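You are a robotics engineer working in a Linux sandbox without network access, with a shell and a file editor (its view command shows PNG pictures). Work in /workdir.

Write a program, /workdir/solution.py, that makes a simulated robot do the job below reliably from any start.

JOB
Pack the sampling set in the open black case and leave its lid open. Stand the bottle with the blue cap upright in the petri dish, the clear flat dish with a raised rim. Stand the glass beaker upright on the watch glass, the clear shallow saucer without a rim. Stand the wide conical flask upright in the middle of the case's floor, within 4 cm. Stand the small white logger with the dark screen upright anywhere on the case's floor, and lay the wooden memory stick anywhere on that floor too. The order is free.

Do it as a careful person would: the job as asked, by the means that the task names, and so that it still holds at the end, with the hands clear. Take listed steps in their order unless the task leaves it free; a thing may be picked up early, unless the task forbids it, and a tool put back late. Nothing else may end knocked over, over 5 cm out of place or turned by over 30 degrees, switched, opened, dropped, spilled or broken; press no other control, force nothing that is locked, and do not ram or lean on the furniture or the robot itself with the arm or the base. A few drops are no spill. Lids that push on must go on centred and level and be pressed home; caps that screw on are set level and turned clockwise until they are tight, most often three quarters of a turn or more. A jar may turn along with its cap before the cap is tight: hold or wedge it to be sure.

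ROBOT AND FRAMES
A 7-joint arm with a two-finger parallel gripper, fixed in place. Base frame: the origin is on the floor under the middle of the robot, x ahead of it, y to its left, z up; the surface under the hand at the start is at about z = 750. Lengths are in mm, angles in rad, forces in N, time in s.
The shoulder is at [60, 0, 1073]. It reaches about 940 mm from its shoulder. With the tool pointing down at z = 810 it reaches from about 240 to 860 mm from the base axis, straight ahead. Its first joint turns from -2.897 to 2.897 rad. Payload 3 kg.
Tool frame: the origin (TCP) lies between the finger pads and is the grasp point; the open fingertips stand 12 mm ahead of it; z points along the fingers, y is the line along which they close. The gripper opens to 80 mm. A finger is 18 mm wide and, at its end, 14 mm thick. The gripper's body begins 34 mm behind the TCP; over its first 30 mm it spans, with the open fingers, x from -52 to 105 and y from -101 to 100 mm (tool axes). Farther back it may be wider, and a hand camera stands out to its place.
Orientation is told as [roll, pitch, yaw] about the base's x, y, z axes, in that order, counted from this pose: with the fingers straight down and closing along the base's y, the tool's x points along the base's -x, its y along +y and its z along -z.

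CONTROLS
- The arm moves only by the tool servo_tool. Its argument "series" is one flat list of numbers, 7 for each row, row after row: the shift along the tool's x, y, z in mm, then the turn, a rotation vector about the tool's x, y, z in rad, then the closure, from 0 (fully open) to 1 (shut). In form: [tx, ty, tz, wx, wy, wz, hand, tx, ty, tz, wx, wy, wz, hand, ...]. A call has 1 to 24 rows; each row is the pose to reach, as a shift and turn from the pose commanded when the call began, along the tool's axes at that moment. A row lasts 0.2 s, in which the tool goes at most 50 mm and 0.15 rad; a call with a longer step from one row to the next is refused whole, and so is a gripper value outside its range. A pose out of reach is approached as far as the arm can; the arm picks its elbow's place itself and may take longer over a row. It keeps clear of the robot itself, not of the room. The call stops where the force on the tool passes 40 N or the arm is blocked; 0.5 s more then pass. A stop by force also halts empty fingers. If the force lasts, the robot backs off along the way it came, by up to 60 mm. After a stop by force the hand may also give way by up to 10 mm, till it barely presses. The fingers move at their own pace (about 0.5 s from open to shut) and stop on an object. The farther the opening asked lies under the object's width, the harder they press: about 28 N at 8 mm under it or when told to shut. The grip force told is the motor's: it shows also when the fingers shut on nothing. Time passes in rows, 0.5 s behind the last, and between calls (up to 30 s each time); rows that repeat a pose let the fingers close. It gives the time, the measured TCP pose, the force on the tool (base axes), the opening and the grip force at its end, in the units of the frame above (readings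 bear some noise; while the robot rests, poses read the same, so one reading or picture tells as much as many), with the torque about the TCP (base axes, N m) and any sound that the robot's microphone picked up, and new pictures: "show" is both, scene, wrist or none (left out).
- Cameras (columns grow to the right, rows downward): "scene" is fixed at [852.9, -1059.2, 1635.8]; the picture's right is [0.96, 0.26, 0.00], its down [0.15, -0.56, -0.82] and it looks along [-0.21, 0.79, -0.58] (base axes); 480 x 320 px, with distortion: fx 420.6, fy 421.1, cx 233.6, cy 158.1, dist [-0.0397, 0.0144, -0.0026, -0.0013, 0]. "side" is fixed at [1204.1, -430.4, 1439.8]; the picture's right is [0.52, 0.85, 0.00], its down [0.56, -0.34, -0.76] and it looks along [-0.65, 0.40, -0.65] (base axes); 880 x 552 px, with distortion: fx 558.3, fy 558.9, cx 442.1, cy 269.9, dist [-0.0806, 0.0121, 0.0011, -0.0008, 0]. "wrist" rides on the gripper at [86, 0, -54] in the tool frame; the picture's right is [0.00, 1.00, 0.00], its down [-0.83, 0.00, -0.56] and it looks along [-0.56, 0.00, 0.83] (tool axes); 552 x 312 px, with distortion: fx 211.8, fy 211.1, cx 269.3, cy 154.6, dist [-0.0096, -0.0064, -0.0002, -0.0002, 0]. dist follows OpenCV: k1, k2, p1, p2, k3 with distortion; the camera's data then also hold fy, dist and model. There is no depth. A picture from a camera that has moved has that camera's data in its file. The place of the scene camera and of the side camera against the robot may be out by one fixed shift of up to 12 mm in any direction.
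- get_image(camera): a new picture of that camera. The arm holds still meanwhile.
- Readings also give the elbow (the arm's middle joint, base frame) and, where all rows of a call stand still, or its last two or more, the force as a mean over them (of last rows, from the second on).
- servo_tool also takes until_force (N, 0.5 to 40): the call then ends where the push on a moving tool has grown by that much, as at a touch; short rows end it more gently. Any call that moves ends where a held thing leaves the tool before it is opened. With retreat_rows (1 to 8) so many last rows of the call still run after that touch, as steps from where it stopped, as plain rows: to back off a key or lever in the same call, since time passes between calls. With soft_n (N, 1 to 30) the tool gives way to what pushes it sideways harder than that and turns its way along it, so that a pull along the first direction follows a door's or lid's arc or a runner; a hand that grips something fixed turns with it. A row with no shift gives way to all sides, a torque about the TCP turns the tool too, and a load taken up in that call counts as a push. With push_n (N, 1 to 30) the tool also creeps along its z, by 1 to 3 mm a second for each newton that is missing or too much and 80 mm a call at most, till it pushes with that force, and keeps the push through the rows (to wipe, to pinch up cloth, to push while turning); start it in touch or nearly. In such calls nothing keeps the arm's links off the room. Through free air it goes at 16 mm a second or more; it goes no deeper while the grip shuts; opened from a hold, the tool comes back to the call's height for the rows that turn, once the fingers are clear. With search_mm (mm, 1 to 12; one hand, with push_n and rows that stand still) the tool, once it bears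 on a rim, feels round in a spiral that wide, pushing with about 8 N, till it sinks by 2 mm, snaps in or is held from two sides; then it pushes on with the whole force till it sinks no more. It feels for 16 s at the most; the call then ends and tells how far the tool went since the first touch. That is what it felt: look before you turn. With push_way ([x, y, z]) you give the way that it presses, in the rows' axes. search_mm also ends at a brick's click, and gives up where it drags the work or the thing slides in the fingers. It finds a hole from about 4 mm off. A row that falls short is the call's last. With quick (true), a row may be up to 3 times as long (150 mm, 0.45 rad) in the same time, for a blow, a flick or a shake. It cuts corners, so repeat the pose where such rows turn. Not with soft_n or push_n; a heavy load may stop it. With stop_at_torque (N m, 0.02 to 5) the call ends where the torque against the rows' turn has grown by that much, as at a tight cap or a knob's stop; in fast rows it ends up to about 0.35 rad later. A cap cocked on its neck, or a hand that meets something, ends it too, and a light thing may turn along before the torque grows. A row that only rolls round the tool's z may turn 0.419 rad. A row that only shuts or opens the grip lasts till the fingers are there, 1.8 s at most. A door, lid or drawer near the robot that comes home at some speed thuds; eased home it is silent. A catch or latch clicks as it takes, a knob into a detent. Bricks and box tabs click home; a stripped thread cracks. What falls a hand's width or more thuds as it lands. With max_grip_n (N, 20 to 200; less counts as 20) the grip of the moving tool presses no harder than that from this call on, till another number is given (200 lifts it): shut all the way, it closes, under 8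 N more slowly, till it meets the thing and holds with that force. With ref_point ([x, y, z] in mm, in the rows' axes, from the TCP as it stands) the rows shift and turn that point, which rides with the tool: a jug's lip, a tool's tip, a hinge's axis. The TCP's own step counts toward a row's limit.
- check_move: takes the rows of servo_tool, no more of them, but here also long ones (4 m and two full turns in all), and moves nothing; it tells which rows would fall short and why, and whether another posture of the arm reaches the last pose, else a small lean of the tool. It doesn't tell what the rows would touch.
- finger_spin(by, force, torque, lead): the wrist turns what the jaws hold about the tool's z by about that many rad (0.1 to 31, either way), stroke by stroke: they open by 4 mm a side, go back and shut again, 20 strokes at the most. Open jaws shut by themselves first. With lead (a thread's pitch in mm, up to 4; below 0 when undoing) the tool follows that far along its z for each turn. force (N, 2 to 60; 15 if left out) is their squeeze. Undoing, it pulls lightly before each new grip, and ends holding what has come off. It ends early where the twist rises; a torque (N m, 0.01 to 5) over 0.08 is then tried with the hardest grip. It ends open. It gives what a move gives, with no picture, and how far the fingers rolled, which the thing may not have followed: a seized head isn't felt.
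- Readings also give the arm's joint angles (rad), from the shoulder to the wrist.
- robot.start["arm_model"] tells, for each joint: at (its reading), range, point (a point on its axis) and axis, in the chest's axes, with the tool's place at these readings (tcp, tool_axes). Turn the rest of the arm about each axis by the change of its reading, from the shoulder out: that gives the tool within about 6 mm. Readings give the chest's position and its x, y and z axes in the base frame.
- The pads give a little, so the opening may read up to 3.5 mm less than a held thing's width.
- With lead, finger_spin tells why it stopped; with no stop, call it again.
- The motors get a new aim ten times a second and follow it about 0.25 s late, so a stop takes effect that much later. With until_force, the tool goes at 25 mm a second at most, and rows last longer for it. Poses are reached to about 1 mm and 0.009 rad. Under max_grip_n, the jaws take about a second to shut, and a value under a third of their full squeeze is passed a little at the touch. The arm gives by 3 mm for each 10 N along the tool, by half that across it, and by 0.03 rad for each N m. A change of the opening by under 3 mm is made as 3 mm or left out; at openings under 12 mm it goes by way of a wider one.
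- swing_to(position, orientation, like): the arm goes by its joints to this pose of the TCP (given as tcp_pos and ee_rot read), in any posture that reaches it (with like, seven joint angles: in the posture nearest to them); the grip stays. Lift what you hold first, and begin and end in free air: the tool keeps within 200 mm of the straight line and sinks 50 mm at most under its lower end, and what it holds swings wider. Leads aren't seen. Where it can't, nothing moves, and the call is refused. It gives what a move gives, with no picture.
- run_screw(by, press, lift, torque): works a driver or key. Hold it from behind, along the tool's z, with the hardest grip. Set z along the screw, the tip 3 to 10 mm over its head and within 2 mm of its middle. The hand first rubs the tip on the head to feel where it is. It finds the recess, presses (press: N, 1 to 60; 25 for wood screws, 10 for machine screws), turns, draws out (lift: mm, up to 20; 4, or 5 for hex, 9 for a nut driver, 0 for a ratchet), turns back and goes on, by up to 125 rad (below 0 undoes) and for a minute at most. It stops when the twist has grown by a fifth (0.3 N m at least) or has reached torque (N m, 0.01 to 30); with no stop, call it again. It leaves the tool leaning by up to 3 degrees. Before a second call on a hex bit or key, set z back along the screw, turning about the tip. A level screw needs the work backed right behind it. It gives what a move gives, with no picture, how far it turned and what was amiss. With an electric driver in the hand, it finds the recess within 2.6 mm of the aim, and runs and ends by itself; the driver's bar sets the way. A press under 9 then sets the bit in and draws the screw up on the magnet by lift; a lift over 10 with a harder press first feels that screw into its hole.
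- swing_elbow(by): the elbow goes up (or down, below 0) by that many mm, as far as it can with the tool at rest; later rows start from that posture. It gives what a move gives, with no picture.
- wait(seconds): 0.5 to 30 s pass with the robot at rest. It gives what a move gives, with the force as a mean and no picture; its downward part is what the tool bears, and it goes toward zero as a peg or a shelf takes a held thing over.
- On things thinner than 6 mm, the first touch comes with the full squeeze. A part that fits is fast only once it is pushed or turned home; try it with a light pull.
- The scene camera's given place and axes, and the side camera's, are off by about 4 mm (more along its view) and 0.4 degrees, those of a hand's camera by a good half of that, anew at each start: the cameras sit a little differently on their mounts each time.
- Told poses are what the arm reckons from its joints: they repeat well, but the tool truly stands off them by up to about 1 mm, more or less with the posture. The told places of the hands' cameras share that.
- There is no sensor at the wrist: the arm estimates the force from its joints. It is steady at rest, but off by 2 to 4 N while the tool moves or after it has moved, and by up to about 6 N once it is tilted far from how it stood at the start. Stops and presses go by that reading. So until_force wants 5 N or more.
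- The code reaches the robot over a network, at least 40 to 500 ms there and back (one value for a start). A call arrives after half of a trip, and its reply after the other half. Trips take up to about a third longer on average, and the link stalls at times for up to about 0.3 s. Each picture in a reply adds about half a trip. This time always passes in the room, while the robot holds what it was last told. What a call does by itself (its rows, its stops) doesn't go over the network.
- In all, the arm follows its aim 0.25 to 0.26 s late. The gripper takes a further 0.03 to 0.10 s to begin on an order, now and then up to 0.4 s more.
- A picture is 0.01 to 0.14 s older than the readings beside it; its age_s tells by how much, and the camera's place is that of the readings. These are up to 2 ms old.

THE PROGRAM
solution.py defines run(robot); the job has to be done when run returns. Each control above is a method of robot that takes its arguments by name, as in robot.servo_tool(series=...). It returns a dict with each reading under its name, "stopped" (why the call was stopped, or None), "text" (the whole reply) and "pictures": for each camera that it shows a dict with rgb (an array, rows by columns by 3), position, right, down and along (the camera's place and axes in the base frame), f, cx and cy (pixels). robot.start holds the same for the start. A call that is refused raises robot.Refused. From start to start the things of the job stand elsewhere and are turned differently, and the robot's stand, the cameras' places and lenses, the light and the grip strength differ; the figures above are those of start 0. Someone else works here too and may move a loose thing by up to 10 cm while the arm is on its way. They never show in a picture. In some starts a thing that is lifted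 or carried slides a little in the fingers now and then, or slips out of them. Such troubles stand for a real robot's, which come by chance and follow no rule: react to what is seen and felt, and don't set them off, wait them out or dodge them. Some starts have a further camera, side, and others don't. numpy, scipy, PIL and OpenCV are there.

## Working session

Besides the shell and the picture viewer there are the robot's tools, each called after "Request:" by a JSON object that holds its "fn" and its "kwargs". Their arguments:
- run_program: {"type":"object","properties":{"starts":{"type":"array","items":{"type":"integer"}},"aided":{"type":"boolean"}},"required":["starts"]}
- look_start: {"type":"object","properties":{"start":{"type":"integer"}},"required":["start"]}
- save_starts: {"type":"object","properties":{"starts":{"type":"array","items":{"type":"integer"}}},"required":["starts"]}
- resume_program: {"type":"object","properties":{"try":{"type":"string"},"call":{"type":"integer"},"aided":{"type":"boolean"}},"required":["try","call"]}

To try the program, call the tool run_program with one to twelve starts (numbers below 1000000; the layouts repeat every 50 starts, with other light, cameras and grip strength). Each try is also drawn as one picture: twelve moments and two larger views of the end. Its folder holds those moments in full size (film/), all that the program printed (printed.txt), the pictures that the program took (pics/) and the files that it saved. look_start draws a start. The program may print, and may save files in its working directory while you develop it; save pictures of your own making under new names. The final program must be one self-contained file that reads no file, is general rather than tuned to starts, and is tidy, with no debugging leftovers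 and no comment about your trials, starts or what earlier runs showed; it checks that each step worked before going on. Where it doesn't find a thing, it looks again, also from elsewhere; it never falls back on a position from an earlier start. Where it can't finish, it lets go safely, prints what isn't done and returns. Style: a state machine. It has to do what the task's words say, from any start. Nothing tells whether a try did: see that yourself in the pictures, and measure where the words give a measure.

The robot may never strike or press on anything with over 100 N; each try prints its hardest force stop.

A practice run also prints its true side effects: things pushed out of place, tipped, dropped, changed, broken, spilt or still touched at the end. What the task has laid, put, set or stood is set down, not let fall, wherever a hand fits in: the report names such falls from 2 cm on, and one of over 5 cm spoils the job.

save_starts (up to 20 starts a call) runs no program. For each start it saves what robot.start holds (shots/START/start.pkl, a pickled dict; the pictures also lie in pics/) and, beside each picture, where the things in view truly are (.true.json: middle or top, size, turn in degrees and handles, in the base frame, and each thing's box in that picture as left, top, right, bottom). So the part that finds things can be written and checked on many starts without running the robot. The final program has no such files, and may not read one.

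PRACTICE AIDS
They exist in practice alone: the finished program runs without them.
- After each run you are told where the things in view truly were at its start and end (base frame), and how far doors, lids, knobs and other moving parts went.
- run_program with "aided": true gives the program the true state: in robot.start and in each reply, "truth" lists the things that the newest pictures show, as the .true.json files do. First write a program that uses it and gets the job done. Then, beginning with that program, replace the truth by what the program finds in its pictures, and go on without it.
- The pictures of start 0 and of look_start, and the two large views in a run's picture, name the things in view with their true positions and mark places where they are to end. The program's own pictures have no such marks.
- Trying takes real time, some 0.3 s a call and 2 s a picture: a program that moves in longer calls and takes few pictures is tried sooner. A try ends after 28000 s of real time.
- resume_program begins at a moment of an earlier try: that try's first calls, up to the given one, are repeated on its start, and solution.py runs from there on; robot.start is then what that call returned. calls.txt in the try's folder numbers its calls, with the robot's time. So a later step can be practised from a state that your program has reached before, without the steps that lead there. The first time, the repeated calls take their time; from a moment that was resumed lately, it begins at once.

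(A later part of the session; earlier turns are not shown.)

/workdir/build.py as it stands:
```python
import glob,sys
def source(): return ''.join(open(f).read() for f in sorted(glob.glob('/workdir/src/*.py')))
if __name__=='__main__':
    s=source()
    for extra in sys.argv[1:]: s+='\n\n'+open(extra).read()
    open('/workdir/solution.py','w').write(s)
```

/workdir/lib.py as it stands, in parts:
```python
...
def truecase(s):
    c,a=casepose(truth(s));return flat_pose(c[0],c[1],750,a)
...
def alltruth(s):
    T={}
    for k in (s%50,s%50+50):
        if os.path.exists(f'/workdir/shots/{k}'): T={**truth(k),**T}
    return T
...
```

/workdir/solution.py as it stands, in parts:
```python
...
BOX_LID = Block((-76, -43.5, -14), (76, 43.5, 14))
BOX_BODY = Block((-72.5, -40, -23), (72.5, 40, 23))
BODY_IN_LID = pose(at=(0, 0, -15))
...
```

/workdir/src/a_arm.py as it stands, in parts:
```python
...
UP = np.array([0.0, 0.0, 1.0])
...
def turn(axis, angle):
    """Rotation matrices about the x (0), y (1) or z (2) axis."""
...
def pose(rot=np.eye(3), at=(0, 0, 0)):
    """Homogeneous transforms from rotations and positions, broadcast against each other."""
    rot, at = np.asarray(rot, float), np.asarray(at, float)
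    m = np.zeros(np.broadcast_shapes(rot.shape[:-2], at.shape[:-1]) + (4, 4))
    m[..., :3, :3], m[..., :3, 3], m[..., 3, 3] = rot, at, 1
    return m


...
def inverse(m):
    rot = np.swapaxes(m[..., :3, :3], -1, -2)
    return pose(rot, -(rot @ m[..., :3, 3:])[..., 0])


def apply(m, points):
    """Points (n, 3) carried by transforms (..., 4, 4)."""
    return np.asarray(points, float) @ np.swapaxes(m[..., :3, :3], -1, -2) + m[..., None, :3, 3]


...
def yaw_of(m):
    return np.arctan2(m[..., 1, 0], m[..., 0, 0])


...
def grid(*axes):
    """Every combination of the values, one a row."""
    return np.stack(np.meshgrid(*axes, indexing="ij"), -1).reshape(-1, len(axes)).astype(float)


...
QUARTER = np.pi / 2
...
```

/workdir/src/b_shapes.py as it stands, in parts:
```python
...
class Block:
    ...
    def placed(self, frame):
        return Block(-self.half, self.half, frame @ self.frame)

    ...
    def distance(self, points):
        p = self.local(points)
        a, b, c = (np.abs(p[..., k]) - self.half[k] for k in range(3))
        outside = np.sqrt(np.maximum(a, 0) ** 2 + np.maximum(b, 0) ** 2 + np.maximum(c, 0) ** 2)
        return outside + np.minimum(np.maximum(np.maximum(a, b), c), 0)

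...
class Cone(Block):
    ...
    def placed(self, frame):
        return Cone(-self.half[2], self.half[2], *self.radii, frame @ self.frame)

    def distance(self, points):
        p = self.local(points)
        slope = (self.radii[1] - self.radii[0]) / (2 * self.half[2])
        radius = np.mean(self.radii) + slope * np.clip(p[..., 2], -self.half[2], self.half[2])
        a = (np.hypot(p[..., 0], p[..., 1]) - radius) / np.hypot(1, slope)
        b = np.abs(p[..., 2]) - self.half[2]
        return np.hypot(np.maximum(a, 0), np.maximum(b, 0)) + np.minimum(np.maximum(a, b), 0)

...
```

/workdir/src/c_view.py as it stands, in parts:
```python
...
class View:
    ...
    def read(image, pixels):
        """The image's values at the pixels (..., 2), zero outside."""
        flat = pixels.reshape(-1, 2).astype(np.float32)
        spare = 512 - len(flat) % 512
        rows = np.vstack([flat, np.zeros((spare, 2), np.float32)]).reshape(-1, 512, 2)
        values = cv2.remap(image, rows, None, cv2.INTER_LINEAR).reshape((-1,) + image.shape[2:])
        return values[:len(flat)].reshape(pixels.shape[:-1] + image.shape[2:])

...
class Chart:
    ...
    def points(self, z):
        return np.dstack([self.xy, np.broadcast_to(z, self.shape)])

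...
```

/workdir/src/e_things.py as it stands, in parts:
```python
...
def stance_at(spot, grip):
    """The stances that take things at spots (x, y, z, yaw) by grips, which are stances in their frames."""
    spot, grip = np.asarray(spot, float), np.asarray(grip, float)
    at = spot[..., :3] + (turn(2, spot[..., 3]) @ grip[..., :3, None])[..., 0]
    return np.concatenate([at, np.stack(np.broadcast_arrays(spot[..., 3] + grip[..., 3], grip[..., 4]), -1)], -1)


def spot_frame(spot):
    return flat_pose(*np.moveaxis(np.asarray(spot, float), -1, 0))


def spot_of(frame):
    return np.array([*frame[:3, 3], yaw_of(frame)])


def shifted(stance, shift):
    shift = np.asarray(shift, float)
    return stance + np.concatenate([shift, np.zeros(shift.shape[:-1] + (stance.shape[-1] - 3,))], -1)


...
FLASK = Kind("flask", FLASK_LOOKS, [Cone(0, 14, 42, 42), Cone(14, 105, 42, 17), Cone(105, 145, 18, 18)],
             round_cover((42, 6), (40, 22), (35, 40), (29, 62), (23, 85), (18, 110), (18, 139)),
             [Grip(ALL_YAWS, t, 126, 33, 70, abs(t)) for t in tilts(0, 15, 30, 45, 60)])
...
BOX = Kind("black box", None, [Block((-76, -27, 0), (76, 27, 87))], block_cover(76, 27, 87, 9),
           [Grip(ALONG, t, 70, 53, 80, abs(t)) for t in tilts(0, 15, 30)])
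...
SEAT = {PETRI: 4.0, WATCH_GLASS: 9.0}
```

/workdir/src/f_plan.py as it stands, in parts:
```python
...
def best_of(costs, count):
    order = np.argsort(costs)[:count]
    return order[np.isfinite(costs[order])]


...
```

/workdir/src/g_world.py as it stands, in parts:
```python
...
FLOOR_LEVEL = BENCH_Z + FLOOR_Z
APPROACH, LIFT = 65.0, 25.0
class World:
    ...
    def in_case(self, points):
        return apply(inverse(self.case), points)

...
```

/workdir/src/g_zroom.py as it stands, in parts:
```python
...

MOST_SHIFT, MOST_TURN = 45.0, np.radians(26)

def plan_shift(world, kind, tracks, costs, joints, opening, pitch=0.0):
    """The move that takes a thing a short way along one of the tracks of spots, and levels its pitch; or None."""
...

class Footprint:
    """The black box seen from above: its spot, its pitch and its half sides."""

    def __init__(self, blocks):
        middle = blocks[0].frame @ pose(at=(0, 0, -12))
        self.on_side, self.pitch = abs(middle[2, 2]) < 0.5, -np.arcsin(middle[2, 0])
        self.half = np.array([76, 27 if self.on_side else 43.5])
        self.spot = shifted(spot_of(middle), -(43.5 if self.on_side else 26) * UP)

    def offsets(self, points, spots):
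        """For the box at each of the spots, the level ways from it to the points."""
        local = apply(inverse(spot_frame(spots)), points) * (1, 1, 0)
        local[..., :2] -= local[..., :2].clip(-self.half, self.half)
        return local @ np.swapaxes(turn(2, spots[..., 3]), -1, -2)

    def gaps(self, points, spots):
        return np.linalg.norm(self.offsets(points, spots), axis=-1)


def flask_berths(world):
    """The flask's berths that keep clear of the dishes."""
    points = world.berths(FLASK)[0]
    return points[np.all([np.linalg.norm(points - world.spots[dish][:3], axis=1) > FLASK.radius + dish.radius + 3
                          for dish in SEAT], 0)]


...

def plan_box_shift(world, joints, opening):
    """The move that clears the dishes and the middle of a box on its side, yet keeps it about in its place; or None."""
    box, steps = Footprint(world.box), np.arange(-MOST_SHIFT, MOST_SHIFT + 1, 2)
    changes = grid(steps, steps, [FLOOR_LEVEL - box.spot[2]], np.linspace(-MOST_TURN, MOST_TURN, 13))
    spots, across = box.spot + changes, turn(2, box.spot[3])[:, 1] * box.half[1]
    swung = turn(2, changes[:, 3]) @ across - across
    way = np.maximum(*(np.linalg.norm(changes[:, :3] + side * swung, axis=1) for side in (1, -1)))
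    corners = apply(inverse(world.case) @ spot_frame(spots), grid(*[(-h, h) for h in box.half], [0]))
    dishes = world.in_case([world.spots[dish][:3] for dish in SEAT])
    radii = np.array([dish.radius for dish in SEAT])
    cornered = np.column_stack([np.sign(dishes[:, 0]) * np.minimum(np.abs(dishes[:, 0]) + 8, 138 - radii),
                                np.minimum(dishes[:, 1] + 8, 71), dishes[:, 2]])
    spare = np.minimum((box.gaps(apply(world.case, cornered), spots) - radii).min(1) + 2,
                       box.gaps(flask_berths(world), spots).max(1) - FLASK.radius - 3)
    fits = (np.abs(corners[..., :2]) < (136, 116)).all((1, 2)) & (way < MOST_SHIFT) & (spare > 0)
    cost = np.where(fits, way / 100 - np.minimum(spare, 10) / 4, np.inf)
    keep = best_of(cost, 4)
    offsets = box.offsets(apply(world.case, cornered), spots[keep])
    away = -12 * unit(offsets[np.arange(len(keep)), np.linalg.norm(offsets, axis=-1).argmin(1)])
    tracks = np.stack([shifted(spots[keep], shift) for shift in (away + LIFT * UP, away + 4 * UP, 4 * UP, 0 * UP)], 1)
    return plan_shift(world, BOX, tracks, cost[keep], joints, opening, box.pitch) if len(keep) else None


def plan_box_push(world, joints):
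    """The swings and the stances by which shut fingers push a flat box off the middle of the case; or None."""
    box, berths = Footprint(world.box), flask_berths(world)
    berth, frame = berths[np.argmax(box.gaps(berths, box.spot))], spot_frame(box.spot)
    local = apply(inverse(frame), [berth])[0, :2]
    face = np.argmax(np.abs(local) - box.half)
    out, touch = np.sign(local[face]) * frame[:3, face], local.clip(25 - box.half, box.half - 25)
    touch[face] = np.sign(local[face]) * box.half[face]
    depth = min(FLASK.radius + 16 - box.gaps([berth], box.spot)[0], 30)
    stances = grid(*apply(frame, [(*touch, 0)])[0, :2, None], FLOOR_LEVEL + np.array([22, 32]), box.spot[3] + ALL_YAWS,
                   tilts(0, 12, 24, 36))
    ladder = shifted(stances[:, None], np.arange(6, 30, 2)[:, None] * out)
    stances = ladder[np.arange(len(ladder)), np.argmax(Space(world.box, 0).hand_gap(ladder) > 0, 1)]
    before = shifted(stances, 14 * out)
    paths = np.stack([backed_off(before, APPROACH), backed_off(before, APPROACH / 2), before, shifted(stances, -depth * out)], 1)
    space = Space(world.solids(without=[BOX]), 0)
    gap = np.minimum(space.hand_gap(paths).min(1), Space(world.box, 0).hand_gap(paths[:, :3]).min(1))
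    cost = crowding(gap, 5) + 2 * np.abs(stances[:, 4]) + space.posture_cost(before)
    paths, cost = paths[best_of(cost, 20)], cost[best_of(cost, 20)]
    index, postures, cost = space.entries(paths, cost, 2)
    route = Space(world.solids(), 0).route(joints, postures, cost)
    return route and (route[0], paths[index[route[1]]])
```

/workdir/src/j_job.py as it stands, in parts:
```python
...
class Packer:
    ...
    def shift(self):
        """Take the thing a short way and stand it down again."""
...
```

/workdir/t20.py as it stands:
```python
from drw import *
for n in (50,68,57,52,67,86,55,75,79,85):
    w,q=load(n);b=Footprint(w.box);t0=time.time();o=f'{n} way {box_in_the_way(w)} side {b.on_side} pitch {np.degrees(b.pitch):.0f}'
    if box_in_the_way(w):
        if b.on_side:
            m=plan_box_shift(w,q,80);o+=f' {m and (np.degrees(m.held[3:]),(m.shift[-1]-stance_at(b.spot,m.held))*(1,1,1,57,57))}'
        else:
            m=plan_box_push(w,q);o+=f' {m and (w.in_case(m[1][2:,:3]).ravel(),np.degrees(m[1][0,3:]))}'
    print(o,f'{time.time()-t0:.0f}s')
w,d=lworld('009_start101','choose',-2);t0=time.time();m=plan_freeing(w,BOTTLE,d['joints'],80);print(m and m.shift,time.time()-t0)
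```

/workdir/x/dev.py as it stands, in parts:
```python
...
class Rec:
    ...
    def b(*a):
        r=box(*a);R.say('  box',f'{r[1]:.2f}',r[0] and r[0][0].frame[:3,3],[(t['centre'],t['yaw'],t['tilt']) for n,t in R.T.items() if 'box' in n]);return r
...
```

```bash
cd /workdir && ls runs/009_start119; grep -i "MOVED\|box" runs/009_start119/log.txt | cut -c1-250; python - <<'E'
from lib import *
for s in (0,18,26,7,2,17,36,43,12,20,21,22,28,41,5,25,29,35):
    T=alltruth(s);C=truecase(s)
    print(s,[(n,apply(inverse(C),[t['centre']])[0].round(),round((t['yaw']-np.degrees(yaw_of(C)))%360),t['tilt'],t['size']) for n,t in T.items() if 'box' in n], 'robot',apply(inverse(C),[(0,0,750)])[0,:2].round())
print(T['ferrule box lid'])
E
```

```text
calls.txt
film
film.png
log.pkl
log.txt
pics
printed.txt
solution.py
worlds.pkl
  box 0.44 [] [([763.0, -295.0, 813.0], 84), ([775.0, -308.0, 815.0], 90)]
  MOVED small black box [ 763. -295.  813.] [ 759. -328.  797.] 32
  MOVED black box lid [ 775. -308.  815.] [ 765. -325.  807.] 32
  MOVED sample vial [ 781. -421.  768.] [ 786. -426.  768.] 0
  MOVED sample vial [ 786. -426.  768.] [ 817. -395.  769.] 2
  MOVED small black box [ 759. -328.  797.] [ 767. -324.  794.] 26
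  MOVED black box lid [ 765. -325.  807.] [ 772. -321.  805.] 26
  MOVED lab beaker [542. -41. 797.] [596. -91. 797.] 0
  MOVED sample vial [ 817. -395.  769.] [ 795. -420.  768.] 0
SUMMARY woo log bea1 bot1 fla1 430s calls140 moved small black box 37 t32 @carry stick; moved black box lid 21 t32 @carry stick; moved sample vial 7 t0 @carry stick; moved sample vial 44 t2 @carry logger; moved small black box 9 t26 @set_down logger;
0 [('small black box', array([83.,  5., 51.]), 267, 83, [145.0, 80.0, 46.0]), ('black box lid', array([94.,  3., 54.]), 267, 83, [152.0, 87.0, 28.0])] robot [-671. -287.]
18 [] robot [-651. -194.]
26 [] robot [-670.  -31.]
7 [] robot [ 194. -628.]
2 [('black box lid', array([ 53., -54.,  39.]), 175, 0, [152.0, 87.0, 28.0])] robot [-106.  621.]
17 [('black box lid', array([ 64., -47.,  39.]), 182, 0, [152.0, 87.0, 28.0])] robot [-139.  644.]
36 [] robot [-268.  590.]
43 [('black box lid', array([ 78., -40.,  58.]), 180, 16, [152.0, 87.0, 28.0]), ('small black box', array([ 82., -41.,  46.]), 180, 16, [145.0, 80.0, 46.0])] robot [-246.  574.]
12 [] robot [596. 348.]
20 [] robot [612. 182.]
21 [('small black box', array([-99., -56.,  65.]), 88, 84, [145.0, 80.0, 46.0])] robot [608. 205.]
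22 [] robot [676. 208.]
28 [] robot [593. 361.]
41 [('small black box', array([-84., -56.,  65.]), 92, 84, [145.0, 80.0, 46.0])] robot [653. 257.]
5 [('small black box', array([ 60., -79.,  46.]), 177, 84, [145.0, 80.0, 46.0])] robot [-30. 686.]
25 [] robot [-112.  698.]
29 [('small black box', array([ 75., -55.,  65.]), 192, 81, [145.0, 80.0, 46.0]), ('black box lid', array([ 78., -74.,  67.]), 190, 87, [152.0, 87.0, 28.0])] robot [-263.  599.]
35 [] robot [561. 313.]Traceback (most recent call last):
  File "<stdin>", line 5, in <module>
KeyError: 'ferrule box lid'
```

```bash
cd /workdir && python - <<'E'
s=open('src/g_zroom.py').read()
i=s.index('class Footprint:');j=s.index('def flask_berths')
s=s[:i]+'''class Footprint:
    """The black box seen from above: its spot, its pitch, and its blocks as they stand level about that spot."""

    def __init__(self, blocks):
        middle = blocks[0].frame @ pose(at=(0, 0, -12))
        self.on_side, self.pitch = abs(middle[2, 2]) < 0.5, -np.arcsin(middle[2, 0])
        self.half = np.array([76, 27 if self.on_side else 43.5])
        self.spot = shifted(spot_of(middle), -(43.5 if self.on_side else 26) * UP)
        lid = pose(turn(0, self.on_side * np.sign(middle[2, 1]) * QUARTER)) @ pose(at=(0, 0, 12))
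        self.blocks = [BOX_LID.placed(lid), BOX_BODY.placed(lid @ BODY_IN_LID)]

    def gaps(self, points, spots):
        """For the box at each of the spots, the level distances from it to the points."""
        local = apply(inverse(spot_frame(spots)), points) * (1, 1, 0)
        return np.min([block.distance(local) for block in self.blocks], 0)


'''+s[j:]
i=s.index('def plan_box_shift');j=s.index('def plan_box_push')
s=s[:i]+'''def plan_box_shift(world, joints, opening):
    """The move that takes a box on its side off a dish, which it may nudge, yet keeps it about in its place; or None."""
    box, steps = Footprint(world.box), np.arange(-70, 71, 2)
    changes = grid(steps, steps, [FLOOR_LEVEL - box.spot[2]], np.linspace(-MOST_TURN, MOST_TURN, 13))
    corners = apply(inverse(world.case) @ spot_frame(box.spot + changes), grid(*[(-h, h) for h in box.half], [0]))
    changes = changes[(np.abs(corners[..., :2]) < (137, 116.5)).all((1, 2))]
    spots, middles = box.spot + changes, [block.frame[:3, 3] for block in box.blocks]
    way = np.linalg.norm(apply(spot_frame(spots), middles) - apply(spot_frame(box.spot), middles), axis=-1).max(1)
    dishes, radii = np.array([world.spots[dish][:3] for dish in SEAT]), np.array([dish.radius for dish in SEAT])
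    x, y, z = world.in_case(dishes).T
    cornered = np.column_stack([np.sign(x) * np.minimum(np.abs(x) + 8, 138 - radii), np.minimum(y + 8, 72), z])
    spare = np.minimum((box.gaps(apply(world.case, cornered), spots) - radii).min(1) + 2,
                       box.gaps(flask_berths(world), spots).max(1) - FLASK.radius - 3)
    cost = np.where((way < MOST_SHIFT) & (spare > 0), way / 12 + 4 * np.abs(changes[:, 3]) - 1.6 * np.sqrt(spare.clip(0, 9)), np.inf)
    keep = best_of(cost, 4)
    clear = spots[(box.gaps(dishes, spots) - radii).min(1) > 4]
    if not len(keep) or not len(clear):
        return None
    landings = clear[np.linalg.norm((spots[keep, None] - clear) * (1, 1, 1, 100), axis=-1).argmin(1)]
    tracks = np.stack([shifted(landings, LIFT * UP), shifted(landings, 4 * UP), shifted(spots[keep], 4 * UP), spots[keep]], 1)
    return plan_shift(world, BOX, tracks, cost[keep], joints, opening, box.pitch)


'''+s[j:]
s=s.replace("MOST_SHIFT, MOST_TURN = 45.0, np.radians(26)","MOST_SHIFT, MOST_TURN = 46.0, np.radians(26)")
open('src/g_zroom.py','w').write(s)
s=open('t20.py').read().replace("(m.shift[-1]-stance_at(b.spot,m.held))*(1,1,1,57,57)","(m.shift[[1,-1]]-stance_at(b.spot,m.held))*(1,1,1,57,57),w.in_case(m.shift[[1,-1],:3])")
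open('t20.py','w').write(s)
E
python t20.py
```

```text
50 way True side True pitch -3 (array([0., 0.]), array([[-38.  ,  12.  ,  -0.36,  25.87,   3.19],
       [-30.  ,  12.  ,  -4.36,  25.87,   3.19]]), array([[ 47.13, -13.63,  78.  ],
       [ 52.89,  -8.07,  74.  ]])) 0s
68 way True side True pitch -3 (array([0., 0.]), array([[-56.  , -16.  ,   1.73,  25.87,   3.28],
       [-44.  , -12.  ,  -2.27,  25.87,   3.28]]), array([[ 50.05, -16.23,  78.  ],
       [ 62.12, -12.44,  74.  ]])) 0s
57 way True side True pitch -13 None 0s
52 way True side False pitch -0 (array([ 9.69, 33.95, 36.  ,  7.  ,  1.28, 36.  ]), array([154.29, -24.  ])) 0s
67 way True side False pitch -0 (array([ 9.72, 36.09, 36.  , 10.78,  4.02, 36.  ]), array([137.89, -24.  ])) 0s
86 way True side False pitch -0 (array([18.16, 41.91, 36.  , 13.98,  0.51, 36.  ]), array([ 98.24, -24.  ])) 0s
55 way False side True pitch -0 0s
75 way False side True pitch -14 0s
79 way False side True pitch -16 0s
85 way False side True pitch -0 0s
[[356.09 -12.28 905.     6.02  -0.52]
 [356.09 -12.28 880.     6.02  -0.52]] 5.612647294998169
```

```bash
cd /workdir && python build.py x/dev.py
```

```text
(no output)
```

Request:
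{"fn": "run_program", "kwargs": {"starts": [150,118,126,102,136,143,151,117], "aided": true}}

```text
start 150: the program ran to its end; ended at 245 s after 151 calls; force stops 0; side effects: none; picture: runs/010_start150/film.png
truly, at the start (base frame, mm): wooden memory stick middle [790.0, 216.0, 851.0], turned 116.0 degrees; tool case top [682.0, -260.0, 754.0], turned -44.0 degrees; room logger middle [930.0, 62.0, 884.0], turned 144.0 degrees; water bottle middle [466.0, 16.0, 818.0], turned -41.0 degrees; petri dish middle [664.0, -149.0, 761.0], turned 46.0 degrees; lab beaker middle [499.0, -83.0, 797.0], turned 38.0 degrees; watch glass middle [793.0, -274.0, 760.0], turned 47.0 degrees; conical flask middle [417.0, -426.0, 822.0], turned 178.0 degrees; cap middle [466.0, 16.0, 879.0], turned -41.0 degrees; space key middle [622.0, 120.0, 771.0], slid to -0.0 (shut 0.0, open 3.0); alt key middle [570.0, 169.0, 771.0], slid to -0.0 (shut 0.0, open 3.0); fn key middle [553.0, 185.0, 771.0], slid to -0.0 (shut 0.0, open 3.0); tool case lid middle [777.0, -161.0, 933.0], turned to 100.0 degrees (shut 0.0, open 100.0); letter v key middle [620.0, 148.0, 771.0], slid to -0.0 (shut 0.0, open 3.0); letter c key middle [606.0, 161.0, 771.0], slid to -0.0 (shut 0.0, open 3.0); letter b key middle [633.0, 135.0, 771.0], slid to -0.0 (shut 0.0, open 3.0)
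truly, at the end (base frame, mm): wooden memory stick middle [581.0, -252.0, 759.0], turned 16.0 degrees; room logger middle [627.0, -318.0, 792.0], turned 136.0 degrees; water bottle middle [663.0, -150.0, 826.0], turned -115.0 degrees; petri dish middle [664.0, -149.0, 761.0], turned 46.0 degrees; lab beaker middle [797.0, -274.0, 811.0], turned -26.0 degrees; watch glass middle [799.0, -275.0, 759.0], turned 46.0 degrees; conical flask middle [657.0, -248.0, 826.0], turned -151.0 degrees; cap middle [663.0, -150.0, 886.0], turned -115.0 degrees; tool case lid middle [777.0, -161.0, 933.0], turned to 100.0 degrees (shut 0.0, open 100.0); logger key middle [627.0, -318.0, 831.0], slid to -0.0 (shut 0.0, open 2.0); small black box middle [713.0, -304.0, 796.0], turned -111.0 degrees; black box lid middle [728.0, -310.0, 798.0], turned -111.0 degrees; tool case middle [682.0, -260.0, 770.0], turned -44.0 degrees; vial cap middle [811.0, -391.0, 782.0], turned -45.0 degrees; vial cap middle [780.0, -421.0, 782.0], turned -45.0 degrees; second ctrl key middle [725.0, 21.0, 771.0], slid to -0.0 (shut 0.0, open 3.0)
truly, parts that move: space key slides from 0 (shut) to 3 (open) mm: -0 at the start, -0 to -0 on the way, -0 at the end; alt key slides from 0 (shut) to 3 (open) mm: -0 at the start, -0 to -0 on the way, -0 at the end; fn key slides from 0 (shut) to 3 (open) mm: -0 at the start, -0 to -0 on the way, -0 at the end; tool case lid turns from 0 (shut) to 100 (open) degrees: 100 at the start, 100 to 100 on the way, 100 at the end; letter v key slides from 0 (shut) to 3 (open) mm: -0 at the start, -0 to -0 on the way, -0 at the end; letter c key slides from 0 (shut) to 3 (open) mm: -0 at the start, -0 to -0 on the way, -0 at the end; letter b key slides from 0 (shut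) to 3 (open) mm: -0 at the start, -0 to -0 on the way, -0 at the end; chromatograph plus key slides from 0 (shut) to 2 (open) mm: -0 at the start, -0 to -0 on the way, -0 at the end
All five things are packed.

start 118: the program ran to its end; ended at 277 s after 115 calls; force stops 0; side effects: none; picture: runs/010_start118/film.png
truly, at the start (base frame, mm): wooden memory stick middle [407.0, 619.0, 851.0], turned -177.0 degrees; tool case top [648.0, 205.0, 754.0], turned 1.0 degrees; room logger middle [663.0, 672.0, 884.0], turned -12.0 degrees; water bottle middle [399.0, 34.0, 818.0], turned 3.0 degrees; petri dish middle [556.0, 271.0, 761.0], turned 91.0 degrees; lab beaker middle [379.0, 207.0, 797.0], turned 62.0 degrees; watch glass middle [740.0, 274.0, 760.0], turned 87.0 degrees; conical flask middle [559.0, -189.0, 822.0], turned -132.0 degrees; cap middle [399.0, 34.0, 879.0], turned 3.0 degrees; tool case lid middle [644.0, 343.0, 933.0], turned to 100.0 degrees (shut 0.0, open 100.0); tool case middle [648.0, 205.0, 770.0], turned 1.0 degrees; small black box middle [751.0, 204.0, 801.0], turned -94.0 degrees; black box lid middle [767.0, 203.0, 802.0], turned -94.0 degrees
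truly, at the end (base frame, mm): wooden memory stick middle [585.0, 140.0, 759.0], turned 62.0 degrees; tool case top [648.0, 205.0, 754.0], turned 1.0 degrees; room logger middle [666.0, 127.0, 792.0], turned -28.0 degrees; water bottle middle [557.0, 269.0, 826.0], turned -41.0 degrees; petri dish middle [556.0, 271.0, 761.0], turned 91.0 degrees; lab beaker middle [379.0, 207.0, 797.0], turned 62.0 degrees; watch glass middle [740.0, 274.0, 760.0], turned 87.0 degrees; conical flask middle [651.0, 212.0, 826.0], turned -101.0 degrees; cap middle [557.0, 269.0, 886.0], turned -41.0 degrees; tool case lid middle [644.0, 343.0, 933.0], turned to 100.0 degrees (shut 0.0, open 100.0); logger key middle [666.0, 127.0, 831.0], slid to -0.0 (shut 0.0, open 2.0); tool case middle [648.0, 205.0, 770.0], turned 1.0 degrees; small black box middle [751.0, 204.0, 801.0], turned -94.0 degrees; black box lid middle [767.0, 203.0, 802.0], turned -94.0 degrees; 10 mm spanner middle [592.0, 362.0, 753.0], turned -170.0 degrees; right key middle [564.0, 429.0, 771.0], slid to -0.0 (shut 0.0, open 3.0)
truly, parts that move: tool case lid turns from 0 (shut) to 100 (open) degrees: 100 at the start, 100 to 100 on the way, 100 at the end; space key slides from 0 (shut) to 3 (open) mm: -0 at the start, -0 to -0 on the way, -0 at the end; second alt key slides from 0 (shut) to 3 (open) mm: -0 at the start, -0 to -0 on the way, -0 at the end; sys key slides from 0 (shut) to 3 (open) mm: -0 at the start, -0 to -0 on the way, -0 at the end; menu key slides from 0 (shut) to 3 (open) mm: -0 at the start, -0 to -0 on the way, -0 at the end; letter m key slides from 0 (shut) to 3 (open) mm: -0 at the start, -0 to -0 on the way, -0 at the end; logger key slides from 0 (shut) to 2 (open) mm: -0 at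 the start, -0 to -0 on the way, -0 at the end; down key slides from 0 (shut) to 3 (open) mm: -0 at the start, -0 to -0 on the way, -0 at the end
Not done: beaker

start 126: the program ran to its end; ended at 250 s after 138 calls; force stops 0; side effects: none; picture: runs/010_start126/film.png
truly, at the start (base frame, mm): wooden memory stick middle [707.0, 166.0, 851.0], turned -8.0 degrees; tool case top [579.0, -339.0, 754.0], turned -33.0 degrees; room logger middle [913.0, -37.0, 884.0], turned -108.0 degrees; water bottle middle [279.0, -319.0, 818.0], turned 66.0 degrees; petri dish middle [541.0, -232.0, 761.0], turned 57.0 degrees; lab beaker middle [419.0, -60.0, 797.0], turned -173.0 degrees; watch glass middle [691.0, -331.0, 760.0], turned 57.0 degrees; conical flask middle [376.0, -527.0, 822.0], turned -159.0 degrees; chromatograph standby key middle [237.0, 248.0, 1163.0], slid to -0.0 (shut 0.0, open 2.0); chromatograph cool key middle [218.0, 267.0, 1163.0], slid to -0.0 (shut 0.0, open 2.0); ctrl key middle [465.0, 131.0, 771.0], slid to -0.0 (shut 0.0, open 3.0); fn key middle [482.0, 115.0, 771.0], slid to -0.0 (shut 0.0, open 3.0); alt key middle [500.0, 98.0, 771.0], slid to -0.0 (shut 0.0, open 3.0); shift key middle [478.0, 145.0, 771.0], slid to -0.0 (shut 0.0, open 3.0); backslash key middle [494.0, 130.0, 771.0], slid to -0.0 (shut 0.0, open 3.0); letter z key middle [508.0, 117.0, 771.0], slid to -0.0 (shut 0.0, open 3.0)
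truly, at the end (base frame, mm): wooden memory stick middle [479.0, -349.0, 759.0], turned -168.0 degrees; tool case top [579.0, -338.0, 754.0], turned -33.0 degrees; room logger middle [528.0, -419.0, 792.0], turned -34.0 degrees; water bottle middle [541.0, -233.0, 826.0], turned 77.0 degrees; petri dish middle [541.0, -232.0, 761.0], turned 57.0 degrees; lab beaker middle [700.0, -330.0, 811.0], turned -18.0 degrees; watch glass middle [701.0, -331.0, 759.0], turned 54.0 degrees; conical flask middle [557.0, -337.0, 826.0], turned -88.0 degrees; cap middle [541.0, -233.0, 886.0], turned 77.0 degrees; tool case lid middle [655.0, -223.0, 933.0], turned to 100.0 degrees (shut 0.0, open 100.0); logger key middle [528.0, -419.0, 831.0], slid to -0.0 (shut 0.0, open 2.0); small black box middle [621.0, -368.0, 796.0], turned -101.0 degrees; black box lid middle [637.0, -371.0, 798.0], turned -101.0 degrees; tool case middle [579.0, -338.0, 770.0], turned -33.0 degrees; 10 mm spanner middle [623.0, -177.0, 753.0], turned 156.0 degrees; vial cap middle [710.0, -492.0, 782.0], turned -45.0 degrees
truly, parts that move: chromatograph standby key slides from 0 (shut) to 2 (open) mm: -0 at the start, -0 to -0 on the way, -0 at the end; chromatograph cool key slides from 0 (shut) to 2 (open) mm: -0 at the start, -0 to -0 on the way, -0 at the end; ctrl key slides from 0 (shut) to 3 (open) mm: -0 at the start, -0 to -0 on the way, -0 at the end; fn key slides from 0 (shut) to 3 (open) mm: -0 at the start, -0 to -0 on the way, -0 at the end; alt key slides from 0 (shut) to 3 (open) mm: -0 at the start, -0 to -0 on the way, -0 at the end; shift key slides from 0 (shut) to 3 (open) mm: -0 at the start, -0 to -0 on the way, -0 at the end; backslash key slides from 0 (shut) to 3 (open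) mm: -0 at the start, -0 to -0 on the way, -0 at the end; letter z key slides from 0 (shut) to 3 (open) mm: -0 at the start, -0 to -0 on the way, -0 at the end
All five things are packed.

start 102: the program ran to its end; ended at 230 s after 144 calls; force stops 0; side effects: none; picture: runs/010_start102/film.png
truly, at the start (base frame, mm): wooden memory stick middle [361.0, 668.0, 851.0], turned -155.0 degrees; tool case top [597.0, 202.0, 754.0], turned 99.0 degrees; room logger middle [613.0, 722.0, 884.0], turned -12.0 degrees; water bottle middle [371.0, 141.0, 818.0], turned -93.0 degrees; petri dish middle [544.0, 103.0, 761.0], turned -171.0 degrees; lab beaker middle [358.0, 253.0, 797.0], turned 133.0 degrees; watch glass middle [516.0, 281.0, 759.0], turned -171.0 degrees; conical flask middle [395.0, -69.0, 822.0], turned -111.0 degrees; tool case lid middle [461.0, 181.0, 933.0], turned to 100.0 degrees (shut 0.0, open 100.0); cap middle [371.0, 141.0, 879.0], turned -93.0 degrees; 10 mm spanner middle [447.0, 128.0, 753.0], turned -72.0 degrees
truly, at the end (base frame, mm): wooden memory stick middle [657.0, 128.0, 759.0], turned -156.0 degrees; tool case top [597.0, 202.0, 754.0], turned 99.0 degrees; room logger middle [609.0, 121.0, 792.0], turned 129.0 degrees; water bottle middle [545.0, 101.0, 826.0], turned 141.0 degrees; petri dish middle [544.0, 103.0, 761.0], turned -171.0 degrees; lab beaker middle [515.0, 279.0, 811.0], turned 12.0 degrees; watch glass middle [516.0, 281.0, 759.0], turned -171.0 degrees; conical flask middle [581.0, 201.0, 826.0], turned -42.0 degrees; cap middle [545.0, 101.0, 886.0], turned 141.0 degrees; logger key middle [609.0, 121.0, 831.0], slid to -0.0 (shut 0.0, open 2.0); tool case lid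 middle [460.0, 181.0, 933.0], turned to 100.0 degrees (shut 0.0, open 100.0); black box lid middle [657.0, 267.0, 789.0], turned -79.0 degrees; tool case middle [597.0, 202.0, 770.0], turned 99.0 degrees; small black box middle [656.0, 267.0, 777.0], turned -79.0 degrees; vial cap middle [800.0, 204.0, 782.0], turned 0.0 degrees; 10 mm spanner middle [447.0, 128.0, 753.0], turned -72.0 degrees
truly, parts that move: tool case lid turns from 0 (shut) to 100 (open) degrees: 100 at the start, 100 to 100 on the way, 100 at the end; second alt key slides from 0 (shut) to 3 (open) mm: -0 at the start, -0 to -0 on the way, -0 at the end; space key slides from 0 (shut) to 3 (open) mm: -0 at the start, -0 to -0 on the way, -0 at the end; sys key slides from 0 (shut) to 3 (open) mm: -0 at the start, -0 to -0 on the way, -0 at the end; logger key slides from 0 (shut) to 2 (open) mm: -0 at the start, -0 to -0 on the way, -0 at the end; monitor screen turns from 0 (shut) to 14 (open) degrees: -0 at the start, -0.1 to -0 on the way, -0.1 at the end; function eleven key slides from 0 (shut) to 3 (open) mm: -0 at the start, -0 to -0 on the way, -0 at the end; ins key slides from 0 (shut) to 3 (open) mm: -0 at the start, -0 to -0 on the way, -0 at the end
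All five things are packed.

start 136: the program ran to its end; ended at 290 s after 160 calls; force stops 0; side effects: none; picture: runs/010_start136/film.png
truly, at the start (base frame, mm): wooden memory stick middle [787.0, 212.0, 851.0], turned -10.0 degrees; tool case top [603.0, -238.0, 754.0], turned 44.0 degrees; room logger middle [889.0, 120.0, 884.0], turned 50.0 degrees; water bottle middle [407.0, -161.0, 818.0], turned -52.0 degrees; petri dish middle [491.0, -251.0, 761.0], turned 134.0 degrees; lab beaker middle [491.0, -22.0, 797.0], turned 180.0 degrees; watch glass middle [622.0, -127.0, 759.0], turned 134.0 degrees; conical flask middle [195.0, -248.0, 822.0], turned 75.0 degrees; tool case lid middle [508.0, -138.0, 933.0], turned to 100.0 degrees (shut 0.0, open 100.0); cap middle [407.0, -161.0, 879.0], turned -52.0 degrees; 10 mm spanner middle [461.0, -167.0, 753.0], turned -127.0 degrees; tool case middle [603.0, -238.0, 770.0], turned 44.0 degrees; black box lid middle [678.0, -229.0, 789.0], turned -142.0 degrees; small black box middle [679.0, -228.0, 777.0], turned -142.0 degrees; second alt key middle [638.0, 106.0, 771.0], slid to -0.0 (shut 0.0, open 3.0); space key middle [587.0, 155.0, 771.0], slid to -0.0 (shut 0.0, open 3.0)
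truly, at the end (base frame, mm): wooden memory stick middle [590.0, -339.0, 759.0], turned 164.0 degrees; tool case top [603.0, -238.0, 754.0], turned 44.0 degrees; room logger middle [557.0, -305.0, 792.0], turned 73.0 degrees; water bottle middle [493.0, -252.0, 826.0], turned 126.0 degrees; petri dish middle [491.0, -251.0, 761.0], turned 134.0 degrees; lab beaker middle [620.0, -125.0, 811.0], turned -17.0 degrees; watch glass middle [622.0, -127.0, 759.0], turned 134.0 degrees; conical flask middle [588.0, -219.0, 826.0], turned 74.0 degrees; cap middle [493.0, -252.0, 886.0], turned 126.0 degrees; logger key middle [557.0, -305.0, 831.0], slid to -0.0 (shut 0.0, open 2.0); tool case lid middle [508.0, -138.0, 933.0], turned to 100.0 degrees (shut 0.0, open 100.0); black box lid middle [696.0, -245.0, 789.0], turned -133.0 degrees; tool case middle [603.0, -238.0, 770.0], turned 44.0 degrees; small black box middle [696.0, -244.0, 777.0], turned -133.0 degrees; vial cap middle [745.0, -386.0, 782.0], turned -45.0 degrees; vial cap middle [776.0, -355.0, 782.0], turned -45.0 degrees
truly, parts that move: tool case lid turns from 0 (shut) to 100 (open) degrees: 100 at the start, 100 to 100 on the way, 100 at the end; second alt key slides from 0 (shut) to 3 (open) mm: -0 at the start, -0 to -0 on the way, -0 at the end; space key slides from 0 (shut) to 3 (open) mm: -0 at the start, -0 to -0 on the way, -0 at the end; sys key slides from 0 (shut) to 3 (open) mm: -0 at the start, -0 to -0 on the way, -0 at the end; alt key slides from 0 (shut) to 3 (open) mm: -0 at the start, -0 to -0 on the way, -0 at the end; fn key slides from 0 (shut) to 3 (open) mm: -0 at the start, -0 to -0 on the way, -0 at the end; ctrl key slides from 0 (shut) to 3 (open) mm: -0 at the start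, -0 to -0 on the way, -0 at the end; letter n key slides from 0 (shut) to 3 (open) mm: -0 at the start, -0 to -0 on the way, -0 at the end
All five things are packed.

start 143: the program ran to its end; ended at 285 s after 145 calls; force stops 0; side effects: none; picture: runs/010_start143/film.png
truly, at the start (base frame, mm): wooden memory stick middle [755.0, 273.0, 851.0], turned -139.0 degrees; tool case top [571.0, -252.0, 754.0], turned 43.0 degrees; room logger middle [943.0, 83.0, 884.0], turned -135.0 degrees; water bottle middle [410.0, -30.0, 818.0], turned 29.0 degrees; petri dish middle [459.0, -263.0, 761.0], turned 133.0 degrees; lab beaker middle [465.0, 65.0, 797.0], turned -113.0 degrees; watch glass middle [591.0, -140.0, 759.0], turned 133.0 degrees; conical flask middle [122.0, -259.0, 822.0], turned 105.0 degrees; chromatograph standby key middle [272.0, 354.0, 1163.0], slid to -0.0 (shut 0.0, open 2.0); chromatograph plus key middle [262.0, 364.0, 974.0], slid to -0.0 (shut 0.0, open 2.0); chromatograph minus key middle [230.0, 397.0, 974.0], slid to -0.0 (shut 0.0, open 2.0); lot tag middle [468.0, 517.0, 1330.0], turned -45.0 degrees; cap middle [410.0, -30.0, 879.0], turned 29.0 degrees; ctrl key middle [501.0, 237.0, 771.0], slid to -0.0 (shut 0.0, open 3.0); shift key middle [514.0, 251.0, 771.0], slid to -0.0 (shut 0.0, open 3.0); fn key middle [518.0, 221.0, 771.0], slid to -0.0 (shut 0.0, open 3.0)
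truly, at the end (base frame, mm): wooden memory stick middle [555.0, -354.0, 759.0], turned -122.0 degrees; tool case top [571.0, -252.0, 754.0], turned 43.0 degrees; room logger middle [614.0, -321.0, 792.0], turned -93.0 degrees; water bottle middle [457.0, -265.0, 826.0], turned -78.0 degrees; petri dish middle [459.0, -263.0, 761.0], turned 133.0 degrees; lab beaker middle [593.0, -142.0, 811.0], turned 149.0 degrees; watch glass middle [591.0, -140.0, 759.0], turned 133.0 degrees; conical flask middle [555.0, -268.0, 826.0], turned 163.0 degrees; tool case lid middle [477.0, -150.0, 933.0], turned to 100.0 degrees (shut 0.0, open 100.0); cap middle [457.0, -265.0, 886.0], turned -78.0 degrees; black box lid middle [670.0, -213.0, 812.0], turned -137.0 degrees; logger key middle [614.0, -321.0, 831.0], slid to -0.0 (shut 0.0, open 2.0); small black box middle [673.0, -212.0, 800.0], turned -137.0 degrees; tool case middle [571.0, -252.0, 770.0], turned 43.0 degrees; vial cap middle [745.0, -386.0, 782.0], turned -45.0 degrees; vial cap middle [776.0, -355.0, 782.0], turned -45.0 degrees
truly, parts that move: chromatograph standby key slides from 0 (shut) to 2 (open) mm: -0 at the start, -0 to -0 on the way, -0 at the end; chromatograph plus key slides from 0 (shut) to 2 (open) mm: -0 at the start, -0 to -0 on the way, -0 at the end; chromatograph minus key slides from 0 (shut) to 2 (open) mm: -0 at the start, -0 to -0 on the way, -0 at the end; ctrl key slides from 0 (shut) to 3 (open) mm: -0 at the start, -0 to -0 on the way, -0 at the end; shift key slides from 0 (shut) to 3 (open) mm: -0 at the start, -0 to -0 on the way, -0 at the end; fn key slides from 0 (shut) to 3 (open) mm: -0 at the start, -0 to -0 on the way, -0 at the end; tool case lid turns from 0 (shut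) to 100 (open) degrees: 100 at the start, 100 to 100 on the way, 100 at the end; space key slides from 0 (shut) to 3 (open) mm: -0 at the start, -0 to -0 on the way, -0 at the end
All five things are packed.

start 151: the program ran to its end; ended at 222 s after 148 calls; force stops 0; side effects: none; picture: runs/010_start151/film.png
truly, at the start (base frame, mm): wooden memory stick middle [435.0, 613.0, 851.0], turned -150.0 degrees; tool case top [601.0, 72.0, 754.0], turned 95.0 degrees; room logger middle [653.0, 617.0, 884.0], turned -167.0 degrees; water bottle middle [398.0, 90.0, 818.0], turned 151.0 degrees; petri dish middle [542.0, -24.0, 761.0], turned -175.0 degrees; lab beaker middle [319.0, 225.0, 797.0], turned 11.0 degrees; watch glass middle [525.0, 155.0, 759.0], turned -175.0 degrees; conical flask middle [500.0, -181.0, 822.0], turned 38.0 degrees; tool case lid middle [464.0, 59.0, 933.0], turned to 100.0 degrees (shut 0.0, open 100.0); cap middle [398.0, 90.0, 879.0], turned 151.0 degrees; 10 mm spanner middle [447.0, 5.0, 753.0], turned -77.0 degrees; tool case middle [601.0, 72.0, 770.0], turned 95.0 degrees
truly, at the end (base frame, mm): wooden memory stick middle [673.0, -3.0, 759.0], turned -115.0 degrees; tool case top [601.0, 72.0, 754.0], turned 95.0 degrees; room logger middle [655.0, 146.0, 792.0], turned -100.0 degrees; water bottle middle [542.0, -24.0, 826.0], turned 36.0 degrees; petri dish middle [542.0, -24.0, 761.0], turned -175.0 degrees; lab beaker middle [526.0, 156.0, 811.0], turned -169.0 degrees; watch glass middle [525.0, 155.0, 759.0], turned -175.0 degrees; conical flask middle [599.0, 74.0, 826.0], turned 78.0 degrees; cap middle [542.0, -24.0, 886.0], turned 36.0 degrees; tool case lid middle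 [463.0, 59.0, 933.0], turned to 100.0 degrees (shut 0.0, open 100.0); logger key middle [655.0, 146.0, 831.0], slid to -0.0 (shut 0.0, open 2.0); tool case middle [601.0, 72.0, 770.0], turned 95.0 degrees; small black box middle [745.0, 221.0, 792.0], turned -85.0 degrees; 10 mm spanner middle [447.0, 5.0, 753.0], turned -77.0 degrees; black box lid middle [761.0, 222.0, 794.0], turned -85.0 degrees; vial cap middle [850.0, 154.0, 782.0], turned 0.0 degrees
truly, parts that move: tool case lid turns from 0 (shut) to 100 (open) degrees: 100 at the start, 100 to 100 on the way, 100 at the end; second alt key slides from 0 (shut) to 3 (open) mm: -0 at the start, -0 to -0 on the way, -0 at the end; space key slides from 0 (shut) to 3 (open) mm: -0 at the start, -0 to -0 on the way, -0 at the end; sys key slides from 0 (shut) to 3 (open) mm: -0 at the start, -0 to -0 on the way, -0 at the end; menu key slides from 0 (shut) to 3 (open) mm: -0 at the start, -0 to -0 on the way, -0 at the end; pad zero key slides from 0 (shut) to 3 (open) mm: -0 at the start, -0 to -0 on the way, -0 at the end; logger key slides from 0 (shut) to 2 (open) mm: -0 at the start, -0 to -0 on the way, -0 at the end; monitor screen turns from 0 (shut) to 14 (open) degrees: -0 at the start, -0.1 to -0 on the way, -0.1 at the end
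All five things are packed.

start 117: the program ran to its end; ended at 251 s after 123 calls; force stops 0; side effects: none; picture: runs/010_start117/film.png
truly, at the start (base frame, mm): wooden memory stick middle [413.0, 623.0, 851.0], turned -128.0 degrees; tool case top [641.0, 150.0, 754.0], turned 91.0 degrees; room logger middle [664.0, 620.0, 884.0], turned -174.0 degrees; water bottle middle [414.0, 76.0, 818.0], turned 29.0 degrees; petri dish middle [575.0, 58.0, 761.0], turned -179.0 degrees; lab beaker middle [350.0, 250.0, 797.0], turned -162.0 degrees; watch glass middle [571.0, 238.0, 759.0], turned -179.0 degrees; conical flask middle [490.0, -211.0, 822.0], turned -141.0 degrees; chromatograph standby key middle [-8.0, 343.0, 1163.0], slid to -0.0 (shut 0.0, open 2.0); chromatograph cool key middle [-34.0, 343.0, 1163.0], slid to -0.0 (shut 0.0, open 2.0); chromatograph plus key middle [-22.0, 343.0, 974.0], slid to -0.0 (shut 0.0, open 2.0); chromatograph stop key middle [-58.0, 343.0, 1163.0], slid to -0.0 (shut 0.0, open 2.0); chromatograph start key middle [-82.0, 343.0, 1163.0], slid to -0.0 (shut 0.0, open 2.0); ctrl key middle [236.0, 422.0, 771.0], slid to -0.0 (shut 0.0, open 3.0); shift key middle [236.0, 441.0, 771.0], slid to -0.0 (shut 0.0, open 3.0); fn key middle [260.0, 422.0, 771.0], slid to -0.0 (shut 0.0, open 3.0)
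truly, at the end (base frame, mm): wooden memory stick middle [708.0, 66.0, 759.0], turned -61.0 degrees; tool case top [660.0, 147.0, 754.0], turned 89.0 degrees; room logger middle [630.0, 227.0, 792.0], turned -46.0 degrees; water bottle middle [593.0, 57.0, 826.0], turned -137.0 degrees; petri dish middle [591.0, 57.0, 761.0], turned 179.0 degrees; lab beaker middle [350.0, 250.0, 797.0], turned -162.0 degrees; watch glass middle [580.0, 173.0, 759.0], turned 180.0 degrees; conical flask middle [490.0, -211.0, 822.0], turned -141.0 degrees; cap middle [593.0, 57.0, 886.0], turned -137.0 degrees; tool case lid middle [522.0, 148.0, 933.0], turned to 100.0 degrees (shut 0.0, open 100.0); logger key middle [630.0, 227.0, 831.0], slid to -0.0 (shut 0.0, open 2.0); tool case middle [660.0, 147.0, 770.0], turned 89.0 degrees; black box lid middle [735.0, 209.0, 789.0], turned -89.0 degrees; small black box middle [735.0, 210.0, 777.0], turned -89.0 degrees; vial cap middle [850.0, 154.0, 782.0], turned 0.0 degrees; sample vial middle [850.0, 154.0, 768.0], turned 0.0 degrees
truly, parts that move: chromatograph standby key slides from 0 (shut) to 2 (open) mm: -0 at the start, -0 to -0 on the way, -0 at the end; chromatograph cool key slides from 0 (shut) to 2 (open) mm: -0 at the start, -0 to -0 on the way, -0 at the end; chromatograph plus key slides from 0 (shut) to 2 (open) mm: -0 at the start, -0 to -0 on the way, -0 at the end; chromatograph stop key slides from 0 (shut) to 2 (open) mm: -0 at the start, -0 to -0 on the way, -0 at the end; chromatograph start key slides from 0 (shut) to 2 (open) mm: -0 at the start, -0 to -0 on the way, -0 at the end; ctrl key slides from 0 (shut) to 3 (open) mm: -0 at the start, -0 to -0 on the way, -0 at the end; shift key slides from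 0 (shut) to 3 (open) mm: -0 at the start, -0 to -0 on the way, -0 at the end; fn key slides from 0 (shut) to 3 (open) mm: -0 at the start, -0 to -0 on the way, -0 at the end
Not done: beaker, flask
```

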